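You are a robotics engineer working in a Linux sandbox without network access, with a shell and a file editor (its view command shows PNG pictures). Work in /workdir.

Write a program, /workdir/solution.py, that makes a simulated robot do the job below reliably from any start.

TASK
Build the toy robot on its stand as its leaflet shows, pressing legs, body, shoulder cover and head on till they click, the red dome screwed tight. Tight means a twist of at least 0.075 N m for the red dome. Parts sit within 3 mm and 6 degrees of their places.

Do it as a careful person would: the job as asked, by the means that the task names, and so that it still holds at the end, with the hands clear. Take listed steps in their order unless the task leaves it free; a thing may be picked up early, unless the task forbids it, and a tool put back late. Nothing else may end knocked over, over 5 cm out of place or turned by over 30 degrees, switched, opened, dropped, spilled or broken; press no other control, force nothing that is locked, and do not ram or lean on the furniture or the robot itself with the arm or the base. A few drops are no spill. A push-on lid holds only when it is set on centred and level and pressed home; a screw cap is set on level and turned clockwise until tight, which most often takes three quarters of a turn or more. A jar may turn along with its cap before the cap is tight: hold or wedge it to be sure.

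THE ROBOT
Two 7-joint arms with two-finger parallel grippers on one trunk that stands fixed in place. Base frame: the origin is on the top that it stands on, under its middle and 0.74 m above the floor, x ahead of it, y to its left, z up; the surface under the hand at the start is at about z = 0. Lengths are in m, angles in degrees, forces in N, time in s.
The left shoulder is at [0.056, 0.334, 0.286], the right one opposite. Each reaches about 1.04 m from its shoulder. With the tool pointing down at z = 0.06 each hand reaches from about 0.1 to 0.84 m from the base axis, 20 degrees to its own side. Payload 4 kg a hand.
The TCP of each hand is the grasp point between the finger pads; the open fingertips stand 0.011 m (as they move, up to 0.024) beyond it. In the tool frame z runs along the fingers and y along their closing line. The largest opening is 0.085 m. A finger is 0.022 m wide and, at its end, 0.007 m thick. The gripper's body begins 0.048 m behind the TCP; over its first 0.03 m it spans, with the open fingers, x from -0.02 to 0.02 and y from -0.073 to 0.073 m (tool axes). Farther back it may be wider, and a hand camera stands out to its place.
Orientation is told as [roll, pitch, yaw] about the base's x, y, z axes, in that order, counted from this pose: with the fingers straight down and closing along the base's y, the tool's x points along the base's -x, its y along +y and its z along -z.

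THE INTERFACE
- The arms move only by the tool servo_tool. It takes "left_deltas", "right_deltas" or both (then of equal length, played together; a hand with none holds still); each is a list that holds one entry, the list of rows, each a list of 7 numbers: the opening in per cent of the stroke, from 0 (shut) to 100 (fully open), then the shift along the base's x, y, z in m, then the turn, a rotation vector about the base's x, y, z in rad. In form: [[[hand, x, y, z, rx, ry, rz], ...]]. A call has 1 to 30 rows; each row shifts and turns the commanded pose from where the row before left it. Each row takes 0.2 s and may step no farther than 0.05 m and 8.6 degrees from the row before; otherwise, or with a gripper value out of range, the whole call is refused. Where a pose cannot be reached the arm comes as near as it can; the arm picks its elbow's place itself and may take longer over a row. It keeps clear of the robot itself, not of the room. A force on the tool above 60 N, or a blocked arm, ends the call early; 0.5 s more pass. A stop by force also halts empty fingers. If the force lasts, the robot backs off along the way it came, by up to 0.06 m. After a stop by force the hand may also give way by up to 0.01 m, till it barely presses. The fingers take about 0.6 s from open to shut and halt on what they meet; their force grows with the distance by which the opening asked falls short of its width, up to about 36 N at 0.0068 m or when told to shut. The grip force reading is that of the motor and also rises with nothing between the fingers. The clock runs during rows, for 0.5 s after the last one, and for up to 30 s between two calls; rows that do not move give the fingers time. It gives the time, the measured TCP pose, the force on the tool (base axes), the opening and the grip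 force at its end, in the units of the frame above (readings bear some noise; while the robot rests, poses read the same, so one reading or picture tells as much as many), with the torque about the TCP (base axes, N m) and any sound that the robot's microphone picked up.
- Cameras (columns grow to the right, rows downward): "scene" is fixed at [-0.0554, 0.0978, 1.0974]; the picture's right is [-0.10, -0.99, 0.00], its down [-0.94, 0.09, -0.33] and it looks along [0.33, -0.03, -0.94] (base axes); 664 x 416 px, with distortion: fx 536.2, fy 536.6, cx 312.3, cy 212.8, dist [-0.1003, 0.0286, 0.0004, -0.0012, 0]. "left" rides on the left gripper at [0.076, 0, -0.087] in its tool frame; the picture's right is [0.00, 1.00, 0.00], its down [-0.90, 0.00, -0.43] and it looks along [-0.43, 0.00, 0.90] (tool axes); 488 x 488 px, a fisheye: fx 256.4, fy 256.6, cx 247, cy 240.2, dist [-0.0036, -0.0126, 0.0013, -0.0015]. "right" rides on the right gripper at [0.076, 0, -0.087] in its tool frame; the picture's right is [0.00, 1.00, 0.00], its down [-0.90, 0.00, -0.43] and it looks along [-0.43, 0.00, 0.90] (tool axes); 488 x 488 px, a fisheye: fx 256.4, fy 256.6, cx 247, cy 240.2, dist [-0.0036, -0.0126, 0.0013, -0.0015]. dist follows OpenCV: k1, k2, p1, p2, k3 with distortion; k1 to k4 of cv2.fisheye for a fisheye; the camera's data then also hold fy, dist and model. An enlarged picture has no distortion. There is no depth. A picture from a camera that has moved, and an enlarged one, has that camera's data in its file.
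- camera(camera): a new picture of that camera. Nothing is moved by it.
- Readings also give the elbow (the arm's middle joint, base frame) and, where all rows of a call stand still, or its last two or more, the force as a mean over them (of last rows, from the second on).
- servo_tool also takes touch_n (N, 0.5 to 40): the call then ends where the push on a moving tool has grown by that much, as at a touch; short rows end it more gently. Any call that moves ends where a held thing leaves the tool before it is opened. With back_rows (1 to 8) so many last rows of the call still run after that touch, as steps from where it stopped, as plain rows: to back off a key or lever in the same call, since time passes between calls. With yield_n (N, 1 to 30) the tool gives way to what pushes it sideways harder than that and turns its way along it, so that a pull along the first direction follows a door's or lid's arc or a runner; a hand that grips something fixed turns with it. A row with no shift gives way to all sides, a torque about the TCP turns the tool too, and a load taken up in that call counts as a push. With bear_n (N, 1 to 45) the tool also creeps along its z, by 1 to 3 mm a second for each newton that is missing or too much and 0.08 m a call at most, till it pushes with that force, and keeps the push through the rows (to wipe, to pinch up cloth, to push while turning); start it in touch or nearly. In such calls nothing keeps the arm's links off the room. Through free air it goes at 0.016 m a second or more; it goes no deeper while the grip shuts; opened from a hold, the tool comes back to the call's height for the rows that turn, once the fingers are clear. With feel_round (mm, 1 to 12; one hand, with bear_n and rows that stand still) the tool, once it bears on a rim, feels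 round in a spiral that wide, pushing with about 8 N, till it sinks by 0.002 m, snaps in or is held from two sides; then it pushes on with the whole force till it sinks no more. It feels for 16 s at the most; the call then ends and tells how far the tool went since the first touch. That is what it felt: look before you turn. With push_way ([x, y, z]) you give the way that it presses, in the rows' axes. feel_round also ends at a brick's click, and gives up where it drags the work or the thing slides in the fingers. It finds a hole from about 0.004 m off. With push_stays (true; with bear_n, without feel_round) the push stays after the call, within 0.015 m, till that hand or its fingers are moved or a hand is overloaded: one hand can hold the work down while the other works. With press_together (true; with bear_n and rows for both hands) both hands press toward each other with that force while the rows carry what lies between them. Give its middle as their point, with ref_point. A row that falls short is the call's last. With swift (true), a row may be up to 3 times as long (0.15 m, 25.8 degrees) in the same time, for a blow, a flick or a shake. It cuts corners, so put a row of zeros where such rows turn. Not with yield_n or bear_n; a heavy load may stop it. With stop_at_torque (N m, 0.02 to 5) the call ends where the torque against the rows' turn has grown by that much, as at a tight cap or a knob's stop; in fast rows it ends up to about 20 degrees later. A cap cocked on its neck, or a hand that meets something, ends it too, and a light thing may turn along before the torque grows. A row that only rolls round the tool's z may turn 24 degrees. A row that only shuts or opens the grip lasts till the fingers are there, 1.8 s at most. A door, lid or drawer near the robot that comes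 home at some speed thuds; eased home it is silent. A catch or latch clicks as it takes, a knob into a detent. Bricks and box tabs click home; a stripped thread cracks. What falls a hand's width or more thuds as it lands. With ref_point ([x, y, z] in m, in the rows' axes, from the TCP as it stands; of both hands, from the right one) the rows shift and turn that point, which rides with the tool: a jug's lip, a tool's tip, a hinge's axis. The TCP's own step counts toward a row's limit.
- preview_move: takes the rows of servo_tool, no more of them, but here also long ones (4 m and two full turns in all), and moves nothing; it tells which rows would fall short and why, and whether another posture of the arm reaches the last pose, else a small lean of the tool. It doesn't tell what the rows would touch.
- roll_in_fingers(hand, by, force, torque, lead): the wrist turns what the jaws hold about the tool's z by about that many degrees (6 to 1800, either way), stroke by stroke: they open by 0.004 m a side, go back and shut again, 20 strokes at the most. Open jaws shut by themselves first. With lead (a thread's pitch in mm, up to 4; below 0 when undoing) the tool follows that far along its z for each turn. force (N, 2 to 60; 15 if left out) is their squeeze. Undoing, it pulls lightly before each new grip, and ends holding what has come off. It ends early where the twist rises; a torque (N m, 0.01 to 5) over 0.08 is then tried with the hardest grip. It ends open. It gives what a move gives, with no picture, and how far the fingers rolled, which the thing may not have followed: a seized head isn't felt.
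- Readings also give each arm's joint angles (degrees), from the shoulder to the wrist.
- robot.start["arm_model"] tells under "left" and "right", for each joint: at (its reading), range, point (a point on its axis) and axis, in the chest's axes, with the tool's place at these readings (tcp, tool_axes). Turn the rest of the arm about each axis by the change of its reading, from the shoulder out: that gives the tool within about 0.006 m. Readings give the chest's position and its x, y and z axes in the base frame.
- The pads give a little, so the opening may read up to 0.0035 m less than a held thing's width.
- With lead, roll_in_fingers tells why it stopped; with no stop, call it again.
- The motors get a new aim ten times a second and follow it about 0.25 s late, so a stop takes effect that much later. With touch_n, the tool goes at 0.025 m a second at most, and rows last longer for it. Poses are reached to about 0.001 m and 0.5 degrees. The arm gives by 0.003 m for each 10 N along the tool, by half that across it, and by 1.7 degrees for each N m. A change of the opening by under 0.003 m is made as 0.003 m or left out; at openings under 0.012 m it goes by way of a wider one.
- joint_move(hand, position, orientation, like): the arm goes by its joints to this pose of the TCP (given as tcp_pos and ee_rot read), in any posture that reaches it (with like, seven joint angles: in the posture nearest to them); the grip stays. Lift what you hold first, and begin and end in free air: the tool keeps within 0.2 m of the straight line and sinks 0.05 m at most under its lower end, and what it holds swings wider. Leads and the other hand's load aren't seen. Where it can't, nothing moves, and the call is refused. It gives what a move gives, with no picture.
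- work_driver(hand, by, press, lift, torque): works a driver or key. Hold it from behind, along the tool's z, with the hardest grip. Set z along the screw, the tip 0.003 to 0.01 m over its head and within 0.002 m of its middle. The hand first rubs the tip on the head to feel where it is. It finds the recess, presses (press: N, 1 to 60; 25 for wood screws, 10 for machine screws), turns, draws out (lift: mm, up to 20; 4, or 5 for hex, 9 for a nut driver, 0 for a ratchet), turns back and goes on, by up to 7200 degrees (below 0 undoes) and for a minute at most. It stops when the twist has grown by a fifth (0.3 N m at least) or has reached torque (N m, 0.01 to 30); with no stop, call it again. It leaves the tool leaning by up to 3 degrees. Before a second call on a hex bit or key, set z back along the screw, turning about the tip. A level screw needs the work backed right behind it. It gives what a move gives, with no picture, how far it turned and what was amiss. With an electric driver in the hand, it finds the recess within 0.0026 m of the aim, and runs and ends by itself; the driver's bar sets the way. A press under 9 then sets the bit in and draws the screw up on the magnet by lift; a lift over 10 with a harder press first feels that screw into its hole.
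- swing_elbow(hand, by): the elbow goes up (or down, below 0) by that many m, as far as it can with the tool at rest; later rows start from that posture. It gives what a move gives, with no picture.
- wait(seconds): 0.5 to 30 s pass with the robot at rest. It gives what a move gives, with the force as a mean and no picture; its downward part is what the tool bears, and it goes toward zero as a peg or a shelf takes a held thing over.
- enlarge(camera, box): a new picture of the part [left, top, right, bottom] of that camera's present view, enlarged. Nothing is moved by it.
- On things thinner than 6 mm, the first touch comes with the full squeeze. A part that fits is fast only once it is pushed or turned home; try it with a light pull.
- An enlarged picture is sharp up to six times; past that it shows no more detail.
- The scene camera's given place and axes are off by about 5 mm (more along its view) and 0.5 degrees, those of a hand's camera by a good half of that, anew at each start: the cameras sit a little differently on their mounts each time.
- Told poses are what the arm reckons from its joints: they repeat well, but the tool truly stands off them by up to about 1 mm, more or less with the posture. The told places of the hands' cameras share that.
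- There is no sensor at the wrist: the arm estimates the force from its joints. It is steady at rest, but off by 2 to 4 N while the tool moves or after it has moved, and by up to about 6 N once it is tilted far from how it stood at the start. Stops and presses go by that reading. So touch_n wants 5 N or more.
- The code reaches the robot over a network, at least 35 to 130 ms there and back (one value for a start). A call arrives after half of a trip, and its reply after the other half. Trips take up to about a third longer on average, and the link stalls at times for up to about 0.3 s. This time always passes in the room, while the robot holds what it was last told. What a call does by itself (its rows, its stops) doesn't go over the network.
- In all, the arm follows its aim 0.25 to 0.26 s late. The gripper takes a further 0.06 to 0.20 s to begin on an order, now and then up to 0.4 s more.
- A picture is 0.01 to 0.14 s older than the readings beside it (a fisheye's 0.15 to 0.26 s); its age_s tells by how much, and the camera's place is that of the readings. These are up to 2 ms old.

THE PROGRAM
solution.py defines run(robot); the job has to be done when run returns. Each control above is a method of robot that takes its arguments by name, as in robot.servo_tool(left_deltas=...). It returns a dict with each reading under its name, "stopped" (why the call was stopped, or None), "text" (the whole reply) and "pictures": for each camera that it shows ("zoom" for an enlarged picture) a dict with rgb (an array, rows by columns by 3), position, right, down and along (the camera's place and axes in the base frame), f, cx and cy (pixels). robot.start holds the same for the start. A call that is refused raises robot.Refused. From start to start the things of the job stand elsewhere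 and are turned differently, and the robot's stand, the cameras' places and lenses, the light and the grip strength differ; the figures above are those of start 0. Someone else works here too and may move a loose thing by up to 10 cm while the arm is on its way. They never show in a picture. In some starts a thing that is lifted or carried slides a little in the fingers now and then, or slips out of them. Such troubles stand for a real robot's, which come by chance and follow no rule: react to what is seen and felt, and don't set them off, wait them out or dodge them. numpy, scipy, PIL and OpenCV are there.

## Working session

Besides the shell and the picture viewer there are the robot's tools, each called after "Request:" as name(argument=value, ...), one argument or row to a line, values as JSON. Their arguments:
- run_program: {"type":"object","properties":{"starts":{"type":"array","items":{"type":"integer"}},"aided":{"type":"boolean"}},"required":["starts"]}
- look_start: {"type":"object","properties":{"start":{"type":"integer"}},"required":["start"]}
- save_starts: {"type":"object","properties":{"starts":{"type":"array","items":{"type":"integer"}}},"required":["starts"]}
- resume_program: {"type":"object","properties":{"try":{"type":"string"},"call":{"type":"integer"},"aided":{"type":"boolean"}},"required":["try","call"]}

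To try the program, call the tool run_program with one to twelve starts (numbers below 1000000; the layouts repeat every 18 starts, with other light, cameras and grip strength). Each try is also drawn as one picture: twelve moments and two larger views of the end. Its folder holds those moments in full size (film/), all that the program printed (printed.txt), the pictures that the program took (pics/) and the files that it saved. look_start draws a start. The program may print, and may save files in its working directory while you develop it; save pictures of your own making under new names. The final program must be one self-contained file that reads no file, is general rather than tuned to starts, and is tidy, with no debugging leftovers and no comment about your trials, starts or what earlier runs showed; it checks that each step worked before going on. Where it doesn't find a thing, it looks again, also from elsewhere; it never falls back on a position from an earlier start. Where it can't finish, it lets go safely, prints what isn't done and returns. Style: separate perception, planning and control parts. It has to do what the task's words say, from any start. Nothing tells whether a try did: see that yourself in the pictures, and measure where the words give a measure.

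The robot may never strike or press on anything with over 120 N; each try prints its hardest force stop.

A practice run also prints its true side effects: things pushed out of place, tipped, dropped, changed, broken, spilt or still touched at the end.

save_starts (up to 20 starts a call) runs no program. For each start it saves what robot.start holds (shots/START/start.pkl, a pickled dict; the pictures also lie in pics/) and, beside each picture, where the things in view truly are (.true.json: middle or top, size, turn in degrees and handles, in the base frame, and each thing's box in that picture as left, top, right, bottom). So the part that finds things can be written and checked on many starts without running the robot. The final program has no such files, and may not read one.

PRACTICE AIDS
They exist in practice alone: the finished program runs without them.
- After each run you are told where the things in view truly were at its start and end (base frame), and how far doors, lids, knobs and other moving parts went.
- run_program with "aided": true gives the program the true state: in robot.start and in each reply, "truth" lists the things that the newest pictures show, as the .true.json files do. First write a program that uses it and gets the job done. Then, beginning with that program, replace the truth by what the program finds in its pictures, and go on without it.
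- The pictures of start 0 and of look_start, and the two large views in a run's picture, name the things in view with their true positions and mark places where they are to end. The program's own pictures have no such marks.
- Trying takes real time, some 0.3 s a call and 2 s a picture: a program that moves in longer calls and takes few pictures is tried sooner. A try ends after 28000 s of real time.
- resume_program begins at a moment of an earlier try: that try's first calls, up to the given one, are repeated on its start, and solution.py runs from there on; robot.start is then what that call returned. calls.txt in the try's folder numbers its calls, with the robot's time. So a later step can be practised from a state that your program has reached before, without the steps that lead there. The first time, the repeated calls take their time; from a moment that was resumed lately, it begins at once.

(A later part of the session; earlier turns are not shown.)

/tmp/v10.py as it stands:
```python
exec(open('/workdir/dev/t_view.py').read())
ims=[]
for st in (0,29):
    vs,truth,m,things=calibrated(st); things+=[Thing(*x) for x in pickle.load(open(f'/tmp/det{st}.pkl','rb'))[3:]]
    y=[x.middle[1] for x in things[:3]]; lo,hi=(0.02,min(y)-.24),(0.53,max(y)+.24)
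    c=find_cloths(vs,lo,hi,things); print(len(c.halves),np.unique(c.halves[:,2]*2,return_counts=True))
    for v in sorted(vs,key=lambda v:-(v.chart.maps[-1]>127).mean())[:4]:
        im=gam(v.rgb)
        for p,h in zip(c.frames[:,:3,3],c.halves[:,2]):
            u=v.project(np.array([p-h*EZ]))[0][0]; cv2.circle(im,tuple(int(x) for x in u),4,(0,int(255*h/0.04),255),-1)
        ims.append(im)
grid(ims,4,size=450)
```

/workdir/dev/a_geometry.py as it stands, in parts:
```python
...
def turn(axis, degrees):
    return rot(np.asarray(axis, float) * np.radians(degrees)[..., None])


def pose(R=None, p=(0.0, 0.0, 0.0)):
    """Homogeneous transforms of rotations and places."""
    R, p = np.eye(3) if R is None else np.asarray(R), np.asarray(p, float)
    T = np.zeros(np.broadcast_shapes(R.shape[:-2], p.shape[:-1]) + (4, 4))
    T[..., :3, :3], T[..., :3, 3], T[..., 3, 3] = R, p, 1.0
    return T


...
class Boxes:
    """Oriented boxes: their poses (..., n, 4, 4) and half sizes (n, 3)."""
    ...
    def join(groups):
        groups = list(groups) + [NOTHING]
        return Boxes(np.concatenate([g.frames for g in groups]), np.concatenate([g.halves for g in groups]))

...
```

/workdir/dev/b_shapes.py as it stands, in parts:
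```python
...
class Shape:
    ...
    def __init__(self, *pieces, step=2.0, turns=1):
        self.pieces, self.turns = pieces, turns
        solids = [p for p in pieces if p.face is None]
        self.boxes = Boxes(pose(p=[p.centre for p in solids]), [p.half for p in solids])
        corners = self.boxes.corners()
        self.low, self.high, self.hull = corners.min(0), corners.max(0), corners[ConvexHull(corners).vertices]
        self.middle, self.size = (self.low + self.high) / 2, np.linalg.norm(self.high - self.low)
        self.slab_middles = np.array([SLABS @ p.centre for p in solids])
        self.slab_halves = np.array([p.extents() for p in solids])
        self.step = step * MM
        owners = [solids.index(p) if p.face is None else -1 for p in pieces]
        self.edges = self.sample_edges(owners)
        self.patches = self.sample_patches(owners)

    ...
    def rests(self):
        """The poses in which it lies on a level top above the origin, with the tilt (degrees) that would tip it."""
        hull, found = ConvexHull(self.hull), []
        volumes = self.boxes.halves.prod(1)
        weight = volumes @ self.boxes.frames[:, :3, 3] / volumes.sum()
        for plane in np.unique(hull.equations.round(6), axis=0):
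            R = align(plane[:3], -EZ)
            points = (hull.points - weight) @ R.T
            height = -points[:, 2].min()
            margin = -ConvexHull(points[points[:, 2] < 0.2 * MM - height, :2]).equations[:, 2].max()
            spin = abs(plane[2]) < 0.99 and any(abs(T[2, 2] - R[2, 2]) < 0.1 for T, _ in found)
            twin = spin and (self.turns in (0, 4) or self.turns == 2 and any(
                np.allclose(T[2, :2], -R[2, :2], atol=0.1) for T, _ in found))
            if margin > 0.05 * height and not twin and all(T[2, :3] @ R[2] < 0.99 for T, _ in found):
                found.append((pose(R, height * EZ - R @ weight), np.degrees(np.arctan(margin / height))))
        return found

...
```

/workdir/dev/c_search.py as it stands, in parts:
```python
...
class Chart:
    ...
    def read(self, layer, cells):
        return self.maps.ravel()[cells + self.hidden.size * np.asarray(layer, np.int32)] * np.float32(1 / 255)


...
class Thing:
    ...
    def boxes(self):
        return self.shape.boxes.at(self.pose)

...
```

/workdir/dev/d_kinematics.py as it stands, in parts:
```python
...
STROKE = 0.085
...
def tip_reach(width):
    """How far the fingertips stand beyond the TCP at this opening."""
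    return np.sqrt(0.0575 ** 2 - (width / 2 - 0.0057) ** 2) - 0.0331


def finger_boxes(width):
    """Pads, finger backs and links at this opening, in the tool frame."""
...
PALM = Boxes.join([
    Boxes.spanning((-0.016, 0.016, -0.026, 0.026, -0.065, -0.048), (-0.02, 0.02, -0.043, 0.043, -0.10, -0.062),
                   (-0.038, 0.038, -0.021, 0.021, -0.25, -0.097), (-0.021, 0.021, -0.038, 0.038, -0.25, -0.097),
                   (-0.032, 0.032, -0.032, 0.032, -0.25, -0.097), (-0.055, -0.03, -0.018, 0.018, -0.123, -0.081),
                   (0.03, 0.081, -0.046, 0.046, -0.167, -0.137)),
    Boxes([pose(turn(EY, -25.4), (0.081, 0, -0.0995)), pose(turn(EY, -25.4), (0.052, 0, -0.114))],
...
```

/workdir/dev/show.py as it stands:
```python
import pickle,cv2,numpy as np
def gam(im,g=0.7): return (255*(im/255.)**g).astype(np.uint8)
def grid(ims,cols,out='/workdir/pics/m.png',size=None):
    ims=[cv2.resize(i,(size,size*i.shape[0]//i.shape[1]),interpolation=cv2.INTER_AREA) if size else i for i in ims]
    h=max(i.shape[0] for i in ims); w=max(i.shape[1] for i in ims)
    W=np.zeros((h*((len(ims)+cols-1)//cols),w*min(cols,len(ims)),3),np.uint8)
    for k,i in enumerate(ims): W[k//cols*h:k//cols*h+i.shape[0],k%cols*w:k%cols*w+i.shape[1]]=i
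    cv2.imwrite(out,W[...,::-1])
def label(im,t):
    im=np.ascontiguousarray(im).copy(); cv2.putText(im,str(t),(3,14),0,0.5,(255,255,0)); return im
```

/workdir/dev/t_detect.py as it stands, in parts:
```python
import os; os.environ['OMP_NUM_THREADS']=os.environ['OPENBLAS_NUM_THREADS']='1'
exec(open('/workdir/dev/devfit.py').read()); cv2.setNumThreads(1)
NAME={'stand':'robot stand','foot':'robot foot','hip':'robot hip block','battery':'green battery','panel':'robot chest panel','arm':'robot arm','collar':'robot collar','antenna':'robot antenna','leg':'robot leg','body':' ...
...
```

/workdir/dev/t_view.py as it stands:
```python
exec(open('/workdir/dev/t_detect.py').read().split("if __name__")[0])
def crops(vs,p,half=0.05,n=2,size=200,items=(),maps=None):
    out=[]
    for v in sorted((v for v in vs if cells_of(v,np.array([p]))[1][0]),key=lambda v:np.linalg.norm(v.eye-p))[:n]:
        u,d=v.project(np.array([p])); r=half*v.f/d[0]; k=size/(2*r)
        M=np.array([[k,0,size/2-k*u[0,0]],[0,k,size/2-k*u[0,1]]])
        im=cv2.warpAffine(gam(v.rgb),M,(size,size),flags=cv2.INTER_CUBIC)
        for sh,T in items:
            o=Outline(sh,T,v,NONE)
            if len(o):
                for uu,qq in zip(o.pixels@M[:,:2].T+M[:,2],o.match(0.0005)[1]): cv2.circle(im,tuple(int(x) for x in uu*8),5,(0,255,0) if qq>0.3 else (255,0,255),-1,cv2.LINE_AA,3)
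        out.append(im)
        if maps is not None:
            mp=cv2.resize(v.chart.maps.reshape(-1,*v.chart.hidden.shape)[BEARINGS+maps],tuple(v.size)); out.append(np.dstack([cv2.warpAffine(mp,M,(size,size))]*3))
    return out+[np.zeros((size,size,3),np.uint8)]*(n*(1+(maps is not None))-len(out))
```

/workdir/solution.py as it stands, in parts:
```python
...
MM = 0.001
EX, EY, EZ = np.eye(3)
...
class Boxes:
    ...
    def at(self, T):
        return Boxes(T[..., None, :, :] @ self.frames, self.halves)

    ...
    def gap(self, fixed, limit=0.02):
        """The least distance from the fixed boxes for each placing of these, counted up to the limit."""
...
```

View /workdir/pics/m.png

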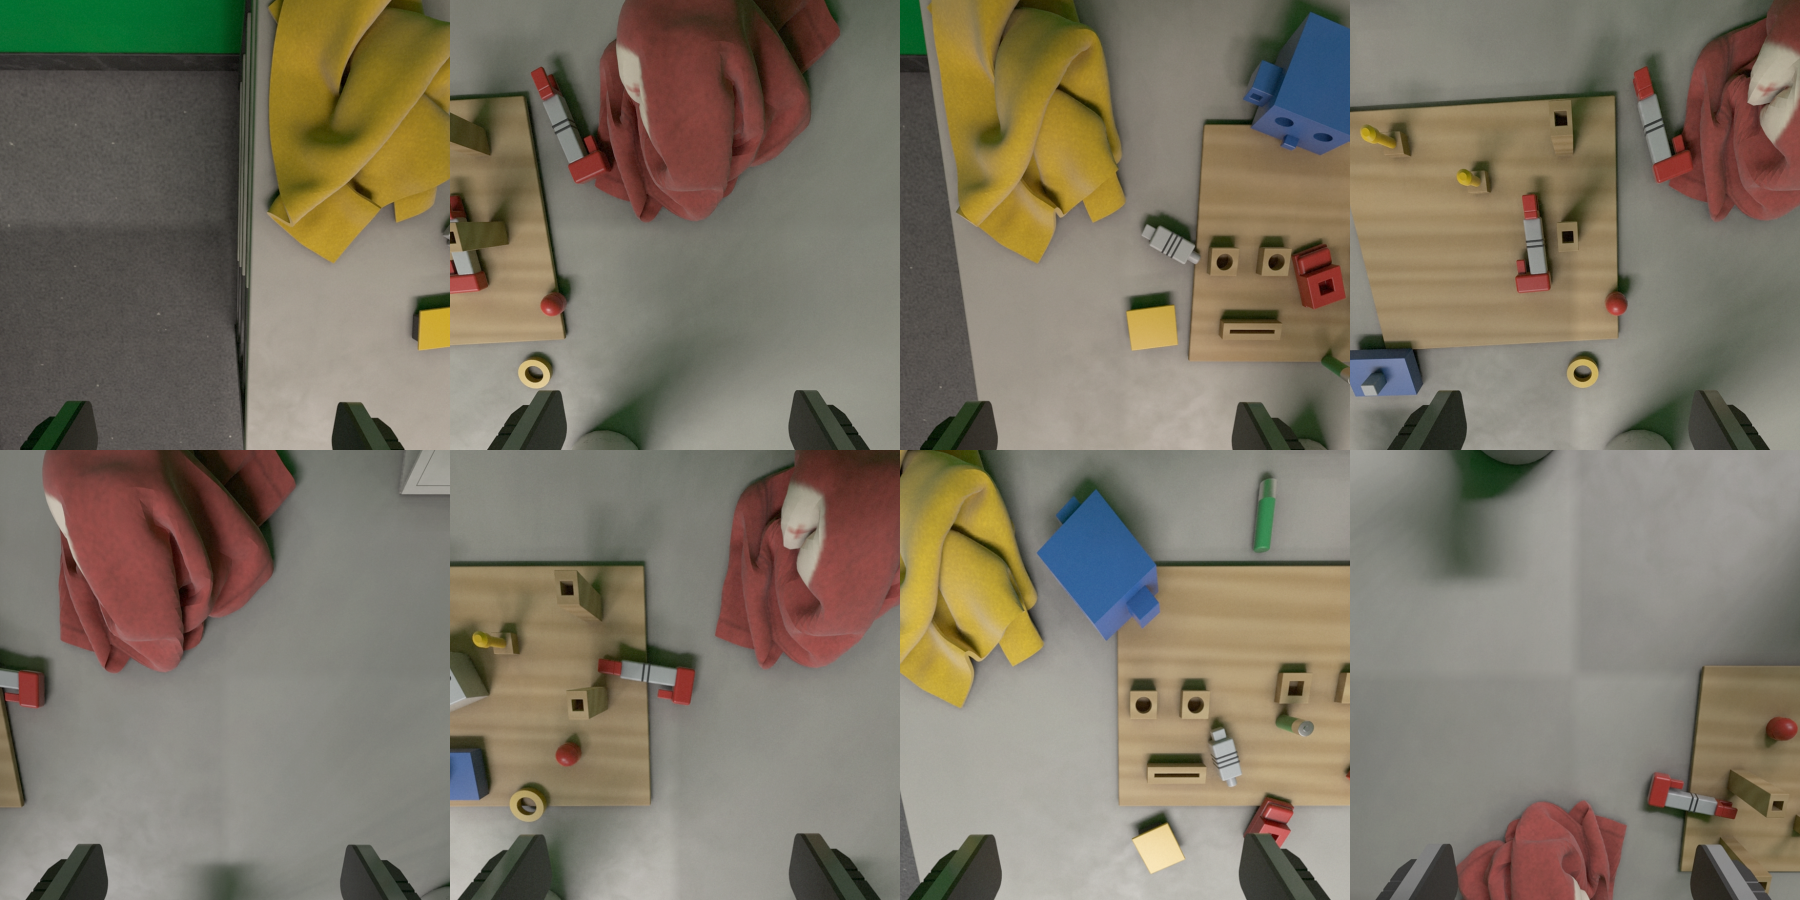

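```bash
cd /workdir/dev; sed -i 's/(heights > z - 0.01) \&/(heights > z - 0.011) \&/' c_search.py; python3 /tmp/v10.py
cat > e_grasps.py <<'E'


# ======================================================================================================================
# Planning: grasps, and the places where a part can be taken or left with them
# ======================================================================================================================

PLAY = 0.008
HALF_TURN = pose(turn(EZ, np.array([0.0, 180.0])))


class Grasps:
    """The ways to hold a shape: tool poses in its frame, in groups of one orientation, and how poor each hold is."""

    def __init__(self, shape):
        rows, turns, eye = [], [], np.eye(3)
        for axis in (0, 1, 2) if shape.turns in (1, 2) else (0,):
            for degrees in range(0, 360 if shape.turns in (1, 2) else 181, 15):
                z = turn(eye[axis], float(degrees)) @ eye[axis - 1]
                turns.append(np.array([np.cross(eye[axis], z), eye[axis], z]).T)
                rows += [(len(turns) - 1, *hold) for hold in self.holds(shape, axis, turns[-1])]
        groups, places, widths, centres, spreads, flaws = (np.array(column) for column in zip(*rows))
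        tools, keep = pose(np.array(turns)[groups], places), np.zeros(len(rows), bool)
        for width in np.unique(widths):
            hand = Boxes.join([finger_boxes(width + 0.004), PALM])
            keep[widths == width] = hand.at(tools[widths == width]).gap(shape.boxes, 0.002) > 0.0009
        self.groups, self.tools, self.widths = groups[keep], tools[keep], widths[keep]
        self.centres, self.spreads, self.flaws = centres[keep], spreads[keep], flaws[keep]

    @staticmethod
    def faces(shape, axis, points):
        """How far the shape reaches to either side along an axis, on the lines through the points."""
        sides = np.full((2,) + points.shape[:-1], -1.0)
        for piece in (piece for piece in shape.pieces if piece.face is None):
            offset = np.abs(points - piece.centre) * (1 - np.eye(3)[axis])
            reach = np.where((offset <= piece.half).all(-1), piece.half[axis], -1.0)
            if piece.circular and axis < 2:
                reach = reach * np.sqrt(np.maximum(1 - (offset[..., 1 - axis] / piece.half[0]) ** 2, 0.3))
            if piece.bevel > 3 * MM:
                beyond = np.maximum(points[..., 2] - piece.centre[2] - piece.half[2] + piece.bevel, 0)
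                reach = reach - piece.bevel + np.sqrt(np.maximum(piece.bevel ** 2 - beyond ** 2, 0))
            sides = np.maximum(sides, [reach - piece.centre[axis], reach + piece.centre[axis]])
        return sides

    def holds(self, shape, axis, R):
        """Rows of: the TCP, the width, the middle and spread of the faces that the pads press, and the flaw."""
        outline, middle = shape.hull @ R, (shape.weight @ R)[0]
        count = int(np.abs(outline[:, 0] - middle).max() / (3 * MM)) + 2
        xs = middle + MM * np.arange(-3 * count - 13, 3 * count + 14)
        zs = np.arange(outline[:, 2].min() - 36 * MM, min(outline[:, 2].max(), outline[:, 2].min() + 0.05) + 0.008, MM)
        grid = np.stack(np.meshgrid(xs, zs, indexing='ij'), -1)
        windows = np.lib.stride_tricks.sliding_window_view
        sides = windows(self.faces(shape, axis, grid @ R[:, ::2].T), (27, 40), (1, 2))[:, ::3, ::2]
        tips = grid[13:-13:3, 37:-2:2]
        reach = sides.max((3, 4))
        pressed = (sides[..., 4:-4, 12:-4] > reach[..., None, None] - 0.6 * MM).all(0) & (reach.min(0) > -0.5)[..., None, None]
        offsets = MM * np.stack(np.meshgrid(np.arange(-9, 10), np.arange(-25, -1), indexing='ij'), -1).reshape(-1, 2)
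        rows = []
        for i, j in zip(*np.nonzero((pressed.sum((2, 3)) > 14) & (reach.sum(0) < STROKE - PLAY - MM))):
            patch = offsets[pressed[i, j].ravel()]
            (across, back), width = patch.mean(0), round(reach[:, i, j].sum(), 4)
            narrow, broad = np.sqrt(np.abs(np.linalg.eigvalsh(np.cov(patch.T))))
            tip = R @ (tips[i, j, 0], (reach[1, i, j] - reach[0, i, j]) / 2, tips[i, j, 1])
            centre, spread = tip + R @ (across, 0, back), np.hypot(narrow, broad) + MM
            flaw = (0.008 / spread + 0.001 / (narrow + MM) + np.linalg.norm(centre - shape.weight) / 0.04
                    + (across / 0.006) ** 2 + (min(back + 0.014, 0) / 0.008) ** 2 + 3 * max(0.0055 + back, 0) / 0.003)
            rows.append((tip - R[:, 2] * tip_reach(width), width, centre, spread, flaw))
        return [row for row in rows if row[-1] < 5]


grasps_of = functools.cache(Grasps)
E
python3 - <<'E'
s=open('/workdir/dev/b_shapes.py').read()
s=s.replace("""        self.slab_middles =""","""        self.weight = np.average(self.boxes.frames[:, :3, 3], 0, self.boxes.halves.prod(1))
        self.slab_middles =""").replace("""        hull, found = ConvexHull(self.hull), []
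        volumes = self.boxes.halves.prod(1)
        weight = volumes @ self.boxes.frames[:, :3, 3] / volumes.sum()
""","""        hull, weight, found = ConvexHull(self.hull), self.weight, []
""")
open('/workdir/dev/b_shapes.py','w').write(s)
E
cat > /tmp/g1.py <<'E'
exec(open('/workdir/dev/devfit.py').read()); exec(open('/workdir/dev/e_grasps.py').read())
for k in COUNTS:
    t=time.time(); g=grasps_of(SHAPES[k]); w,c=np.unique(g.widths,return_counts=True)
    print(k,f'{time.time()-t:.1f}s',len(g.flaws),len(set(g.groups)),g.flaws.min().round(2),(g.flaws<3.5).sum(),{round(a*1000,1):(int(b),round(g.flaws[g.widths==a].min(),1)) for a,b in zip(w.tolist(),c)}.__repr__().replace('np.float64',''),'rests',[(tuple(T[2,:3].round(1).tolist()),int(m)) for T,m in SHAPES[k].rests])
E
python3 /tmp/g1.py
```

```text
240 (array([0.02, 0.04, 0.05, 0.07, 0.08]), array([ 30,  26,  27,  15, 142]))
205 (array([0.02, 0.04, 0.05, 0.07, 0.08]), array([ 27,  23,  20,  19, 116]))
body 2.5s 21863 72 0.99 15480 {20.0: (816, (2.4)), 22.0: (696, (2.4)), 50.0: (3054, (1.0)), 56.0: (3992, (1.8)), 62.0: (7676, (1.1)), 70.0: (5629, (1.3))} rests [((0.9, -0.0, 0.5), 11), ((0.0, 1.0, 0.0), 11), ((0.0, 0.0, 1.0), 38), ((0.0, -0.2, -1.0), 24), ((-0.0, -1.0, 0.0), 50), ((-0.9, 0.0, 0.5), 11)]
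cover 2.0s 25277 72 1.01 19659 {14.0: (1188, (1.8)), 20.0: (7768, (1.5)), 42.0: (1580, (1.6)), 50.0: (8015, (1.0)), 70.0: (6726, (1.0))} rests [((1.0, 0.0, 0.0), 14), ((0.6, 0.0, -0.8), 23), ((-0.0, 1.0, 0.0), 19), ((-0.0, 0.8, -0.6), 19), ((0.0, 0.0, 1.0), 65), ((-0.0, 0.0, -1.0), 12), ((0.0, -0.8, -0.6), 19), ((-0.0, -1.0, 0.0), 19), ((-0.6, 0.0, -0.8), 23), ((-1.0, 0.0, 0.0), 14)]
hip 1.3s 16029 55 1.07 12123 {16.0: (48, (2.9)), 18.0: (4078, (1.7)), 28.0: (3792, (1.1)), 30.0: (43, (3.1)), 34.0: (8068, (1.1))} rests [((1.0, 0.0, 0.0), 11), ((-0.0, 1.0, 0.0), 24), ((-0.0, 0.7, -0.7), 17), ((0.0, 0.0, 1.0), 58), ((-0.0, 0.0, -1.0), 24)]
foot 1.5s 18978 72 0.99 14871 {15.0: (878, (1.8)), 24.0: (7170, (1.0)), 30.0: (2, (4.8)), 32.0: (7316, (1.0)), 34.0: (55, (3.1)), 52.0: (26, (3.8)), 56.0: (3531, (1.3))} rests [((1.0, 0.0, 0.0), 33), ((0.0, 0.0, 1.0), 56), ((-0.0, 0.0, -1.0), 36), ((0.0, -1.0, -0.1), 10), ((-1.0, 0.0, 0.0), 33)]
panel 1.2s 15419 72 1.13 11264 {3.0: (3166, (1.4)), 18.0: (4725, (1.1)), 20.0: (392, (1.6)), 28.0: (319, (1.6)), 44.0: (3556, (1.5)), 50.0: (3261, (1.6))} rests [((0.9, 0.5, -0.0), 11), ((0.0, 1.0, 0.0), 18), ((-0.0, 0.9, 0.5), 8), ((-0.0, 0.1, -1.0), 24), ((-0.0, -1.0, 0.0), 69), ((-0.9, 0.5, -0.0), 11)]
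collar 0.1s 927 13 1.88 506 {36.0: (927, (1.9))} rests [((1.0, 0.0, 0.0), 15), ((0.0, 0.0, 1.0), 74), ((-0.0, 0.0, -1.0), 74)]
antenna 0.1s 1167 13 1.58 616 {8.0: (628, (1.6)), 8.3: (2, (1.9)), 8.7: (1, (2.2)), 12.0: (536, (2.8))} rests [((1.0, -0.0, 0.1), 44), ((0.0, 0.0, 1.0), 4), ((-0.0, 0.0, -1.0), 17)]
head 2.1s 26684 72 0.97 21826 {40.0: (7096, (1.4)), 42.0: (9997, (1.0)), 48.5: (852, (3.1)), 56.0: (8739, (1.0))} rests [((1.0, 0.0, 0.0), 35), ((0.3, 0.0, -0.9), 11), ((-0.0, 1.0, 0.0), 43), ((-0.0, 0.4, -0.9), 18), ((0.0, 0.0, 1.0), 46), ((-0.0, 0.0, -1.0), 5), ((0.0, -0.4, -0.9), 18), ((-0.0, -1.0, 0.0), 43), ((-0.3, 0.0, -0.9), 11), ((-1.0, 0.0, 0.0), 35)]
arm 1.3s 12507 59 1.23 8115 {8.0: (7, (3.2)), 12.0: (532, (2.2)), 16.0: (871, (1.9)), 17.0: (2757, (1.2)), 21.0: (3848, (1.6)), 24.0: (1586, (2.5)), 29.5: (146, (2.9)), 32.0: (71, (2.7)), 34.0: (2689, (1.7))} rests [((1.0, -0.0, 0.0), 37), ((0.0, 1.0, -0.0), 45), ((-0.0, 0.0, -1.0), 17), ((-0.0, -1.0, -0.0), 45), ((-1.0, 0.0, 0.3), 15)]
dome 0.1s 953 13 1.95 567 {22.0: (953, (2.0))} rests [((1.0, 0.0, 0.0), 10), ((0.0, 0.0, 1.0), 46), ((-0.0, 0.0, -1.0), 36)]
battery 0.2s 2218 13 1.28 1657 {14.0: (2218, (1.3))} rests [((1.0, 0.0, 0.0), 44), ((0.0, 0.0, 1.0), 16), ((-0.0, 0.0, -1.0), 6)]
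leg 0.3s 3295 13 0.97 2681 {10.0: (3, (4.6)), 12.0: (35, (3.6)), 21.0: (376, (1.8)), 22.0: (2881, (1.0))} rests [((1.0, 0.0, 0.0), 26), ((0.0, 0.0, 1.0), 11), ((-0.0, 0.0, -1.0), 9)]
```

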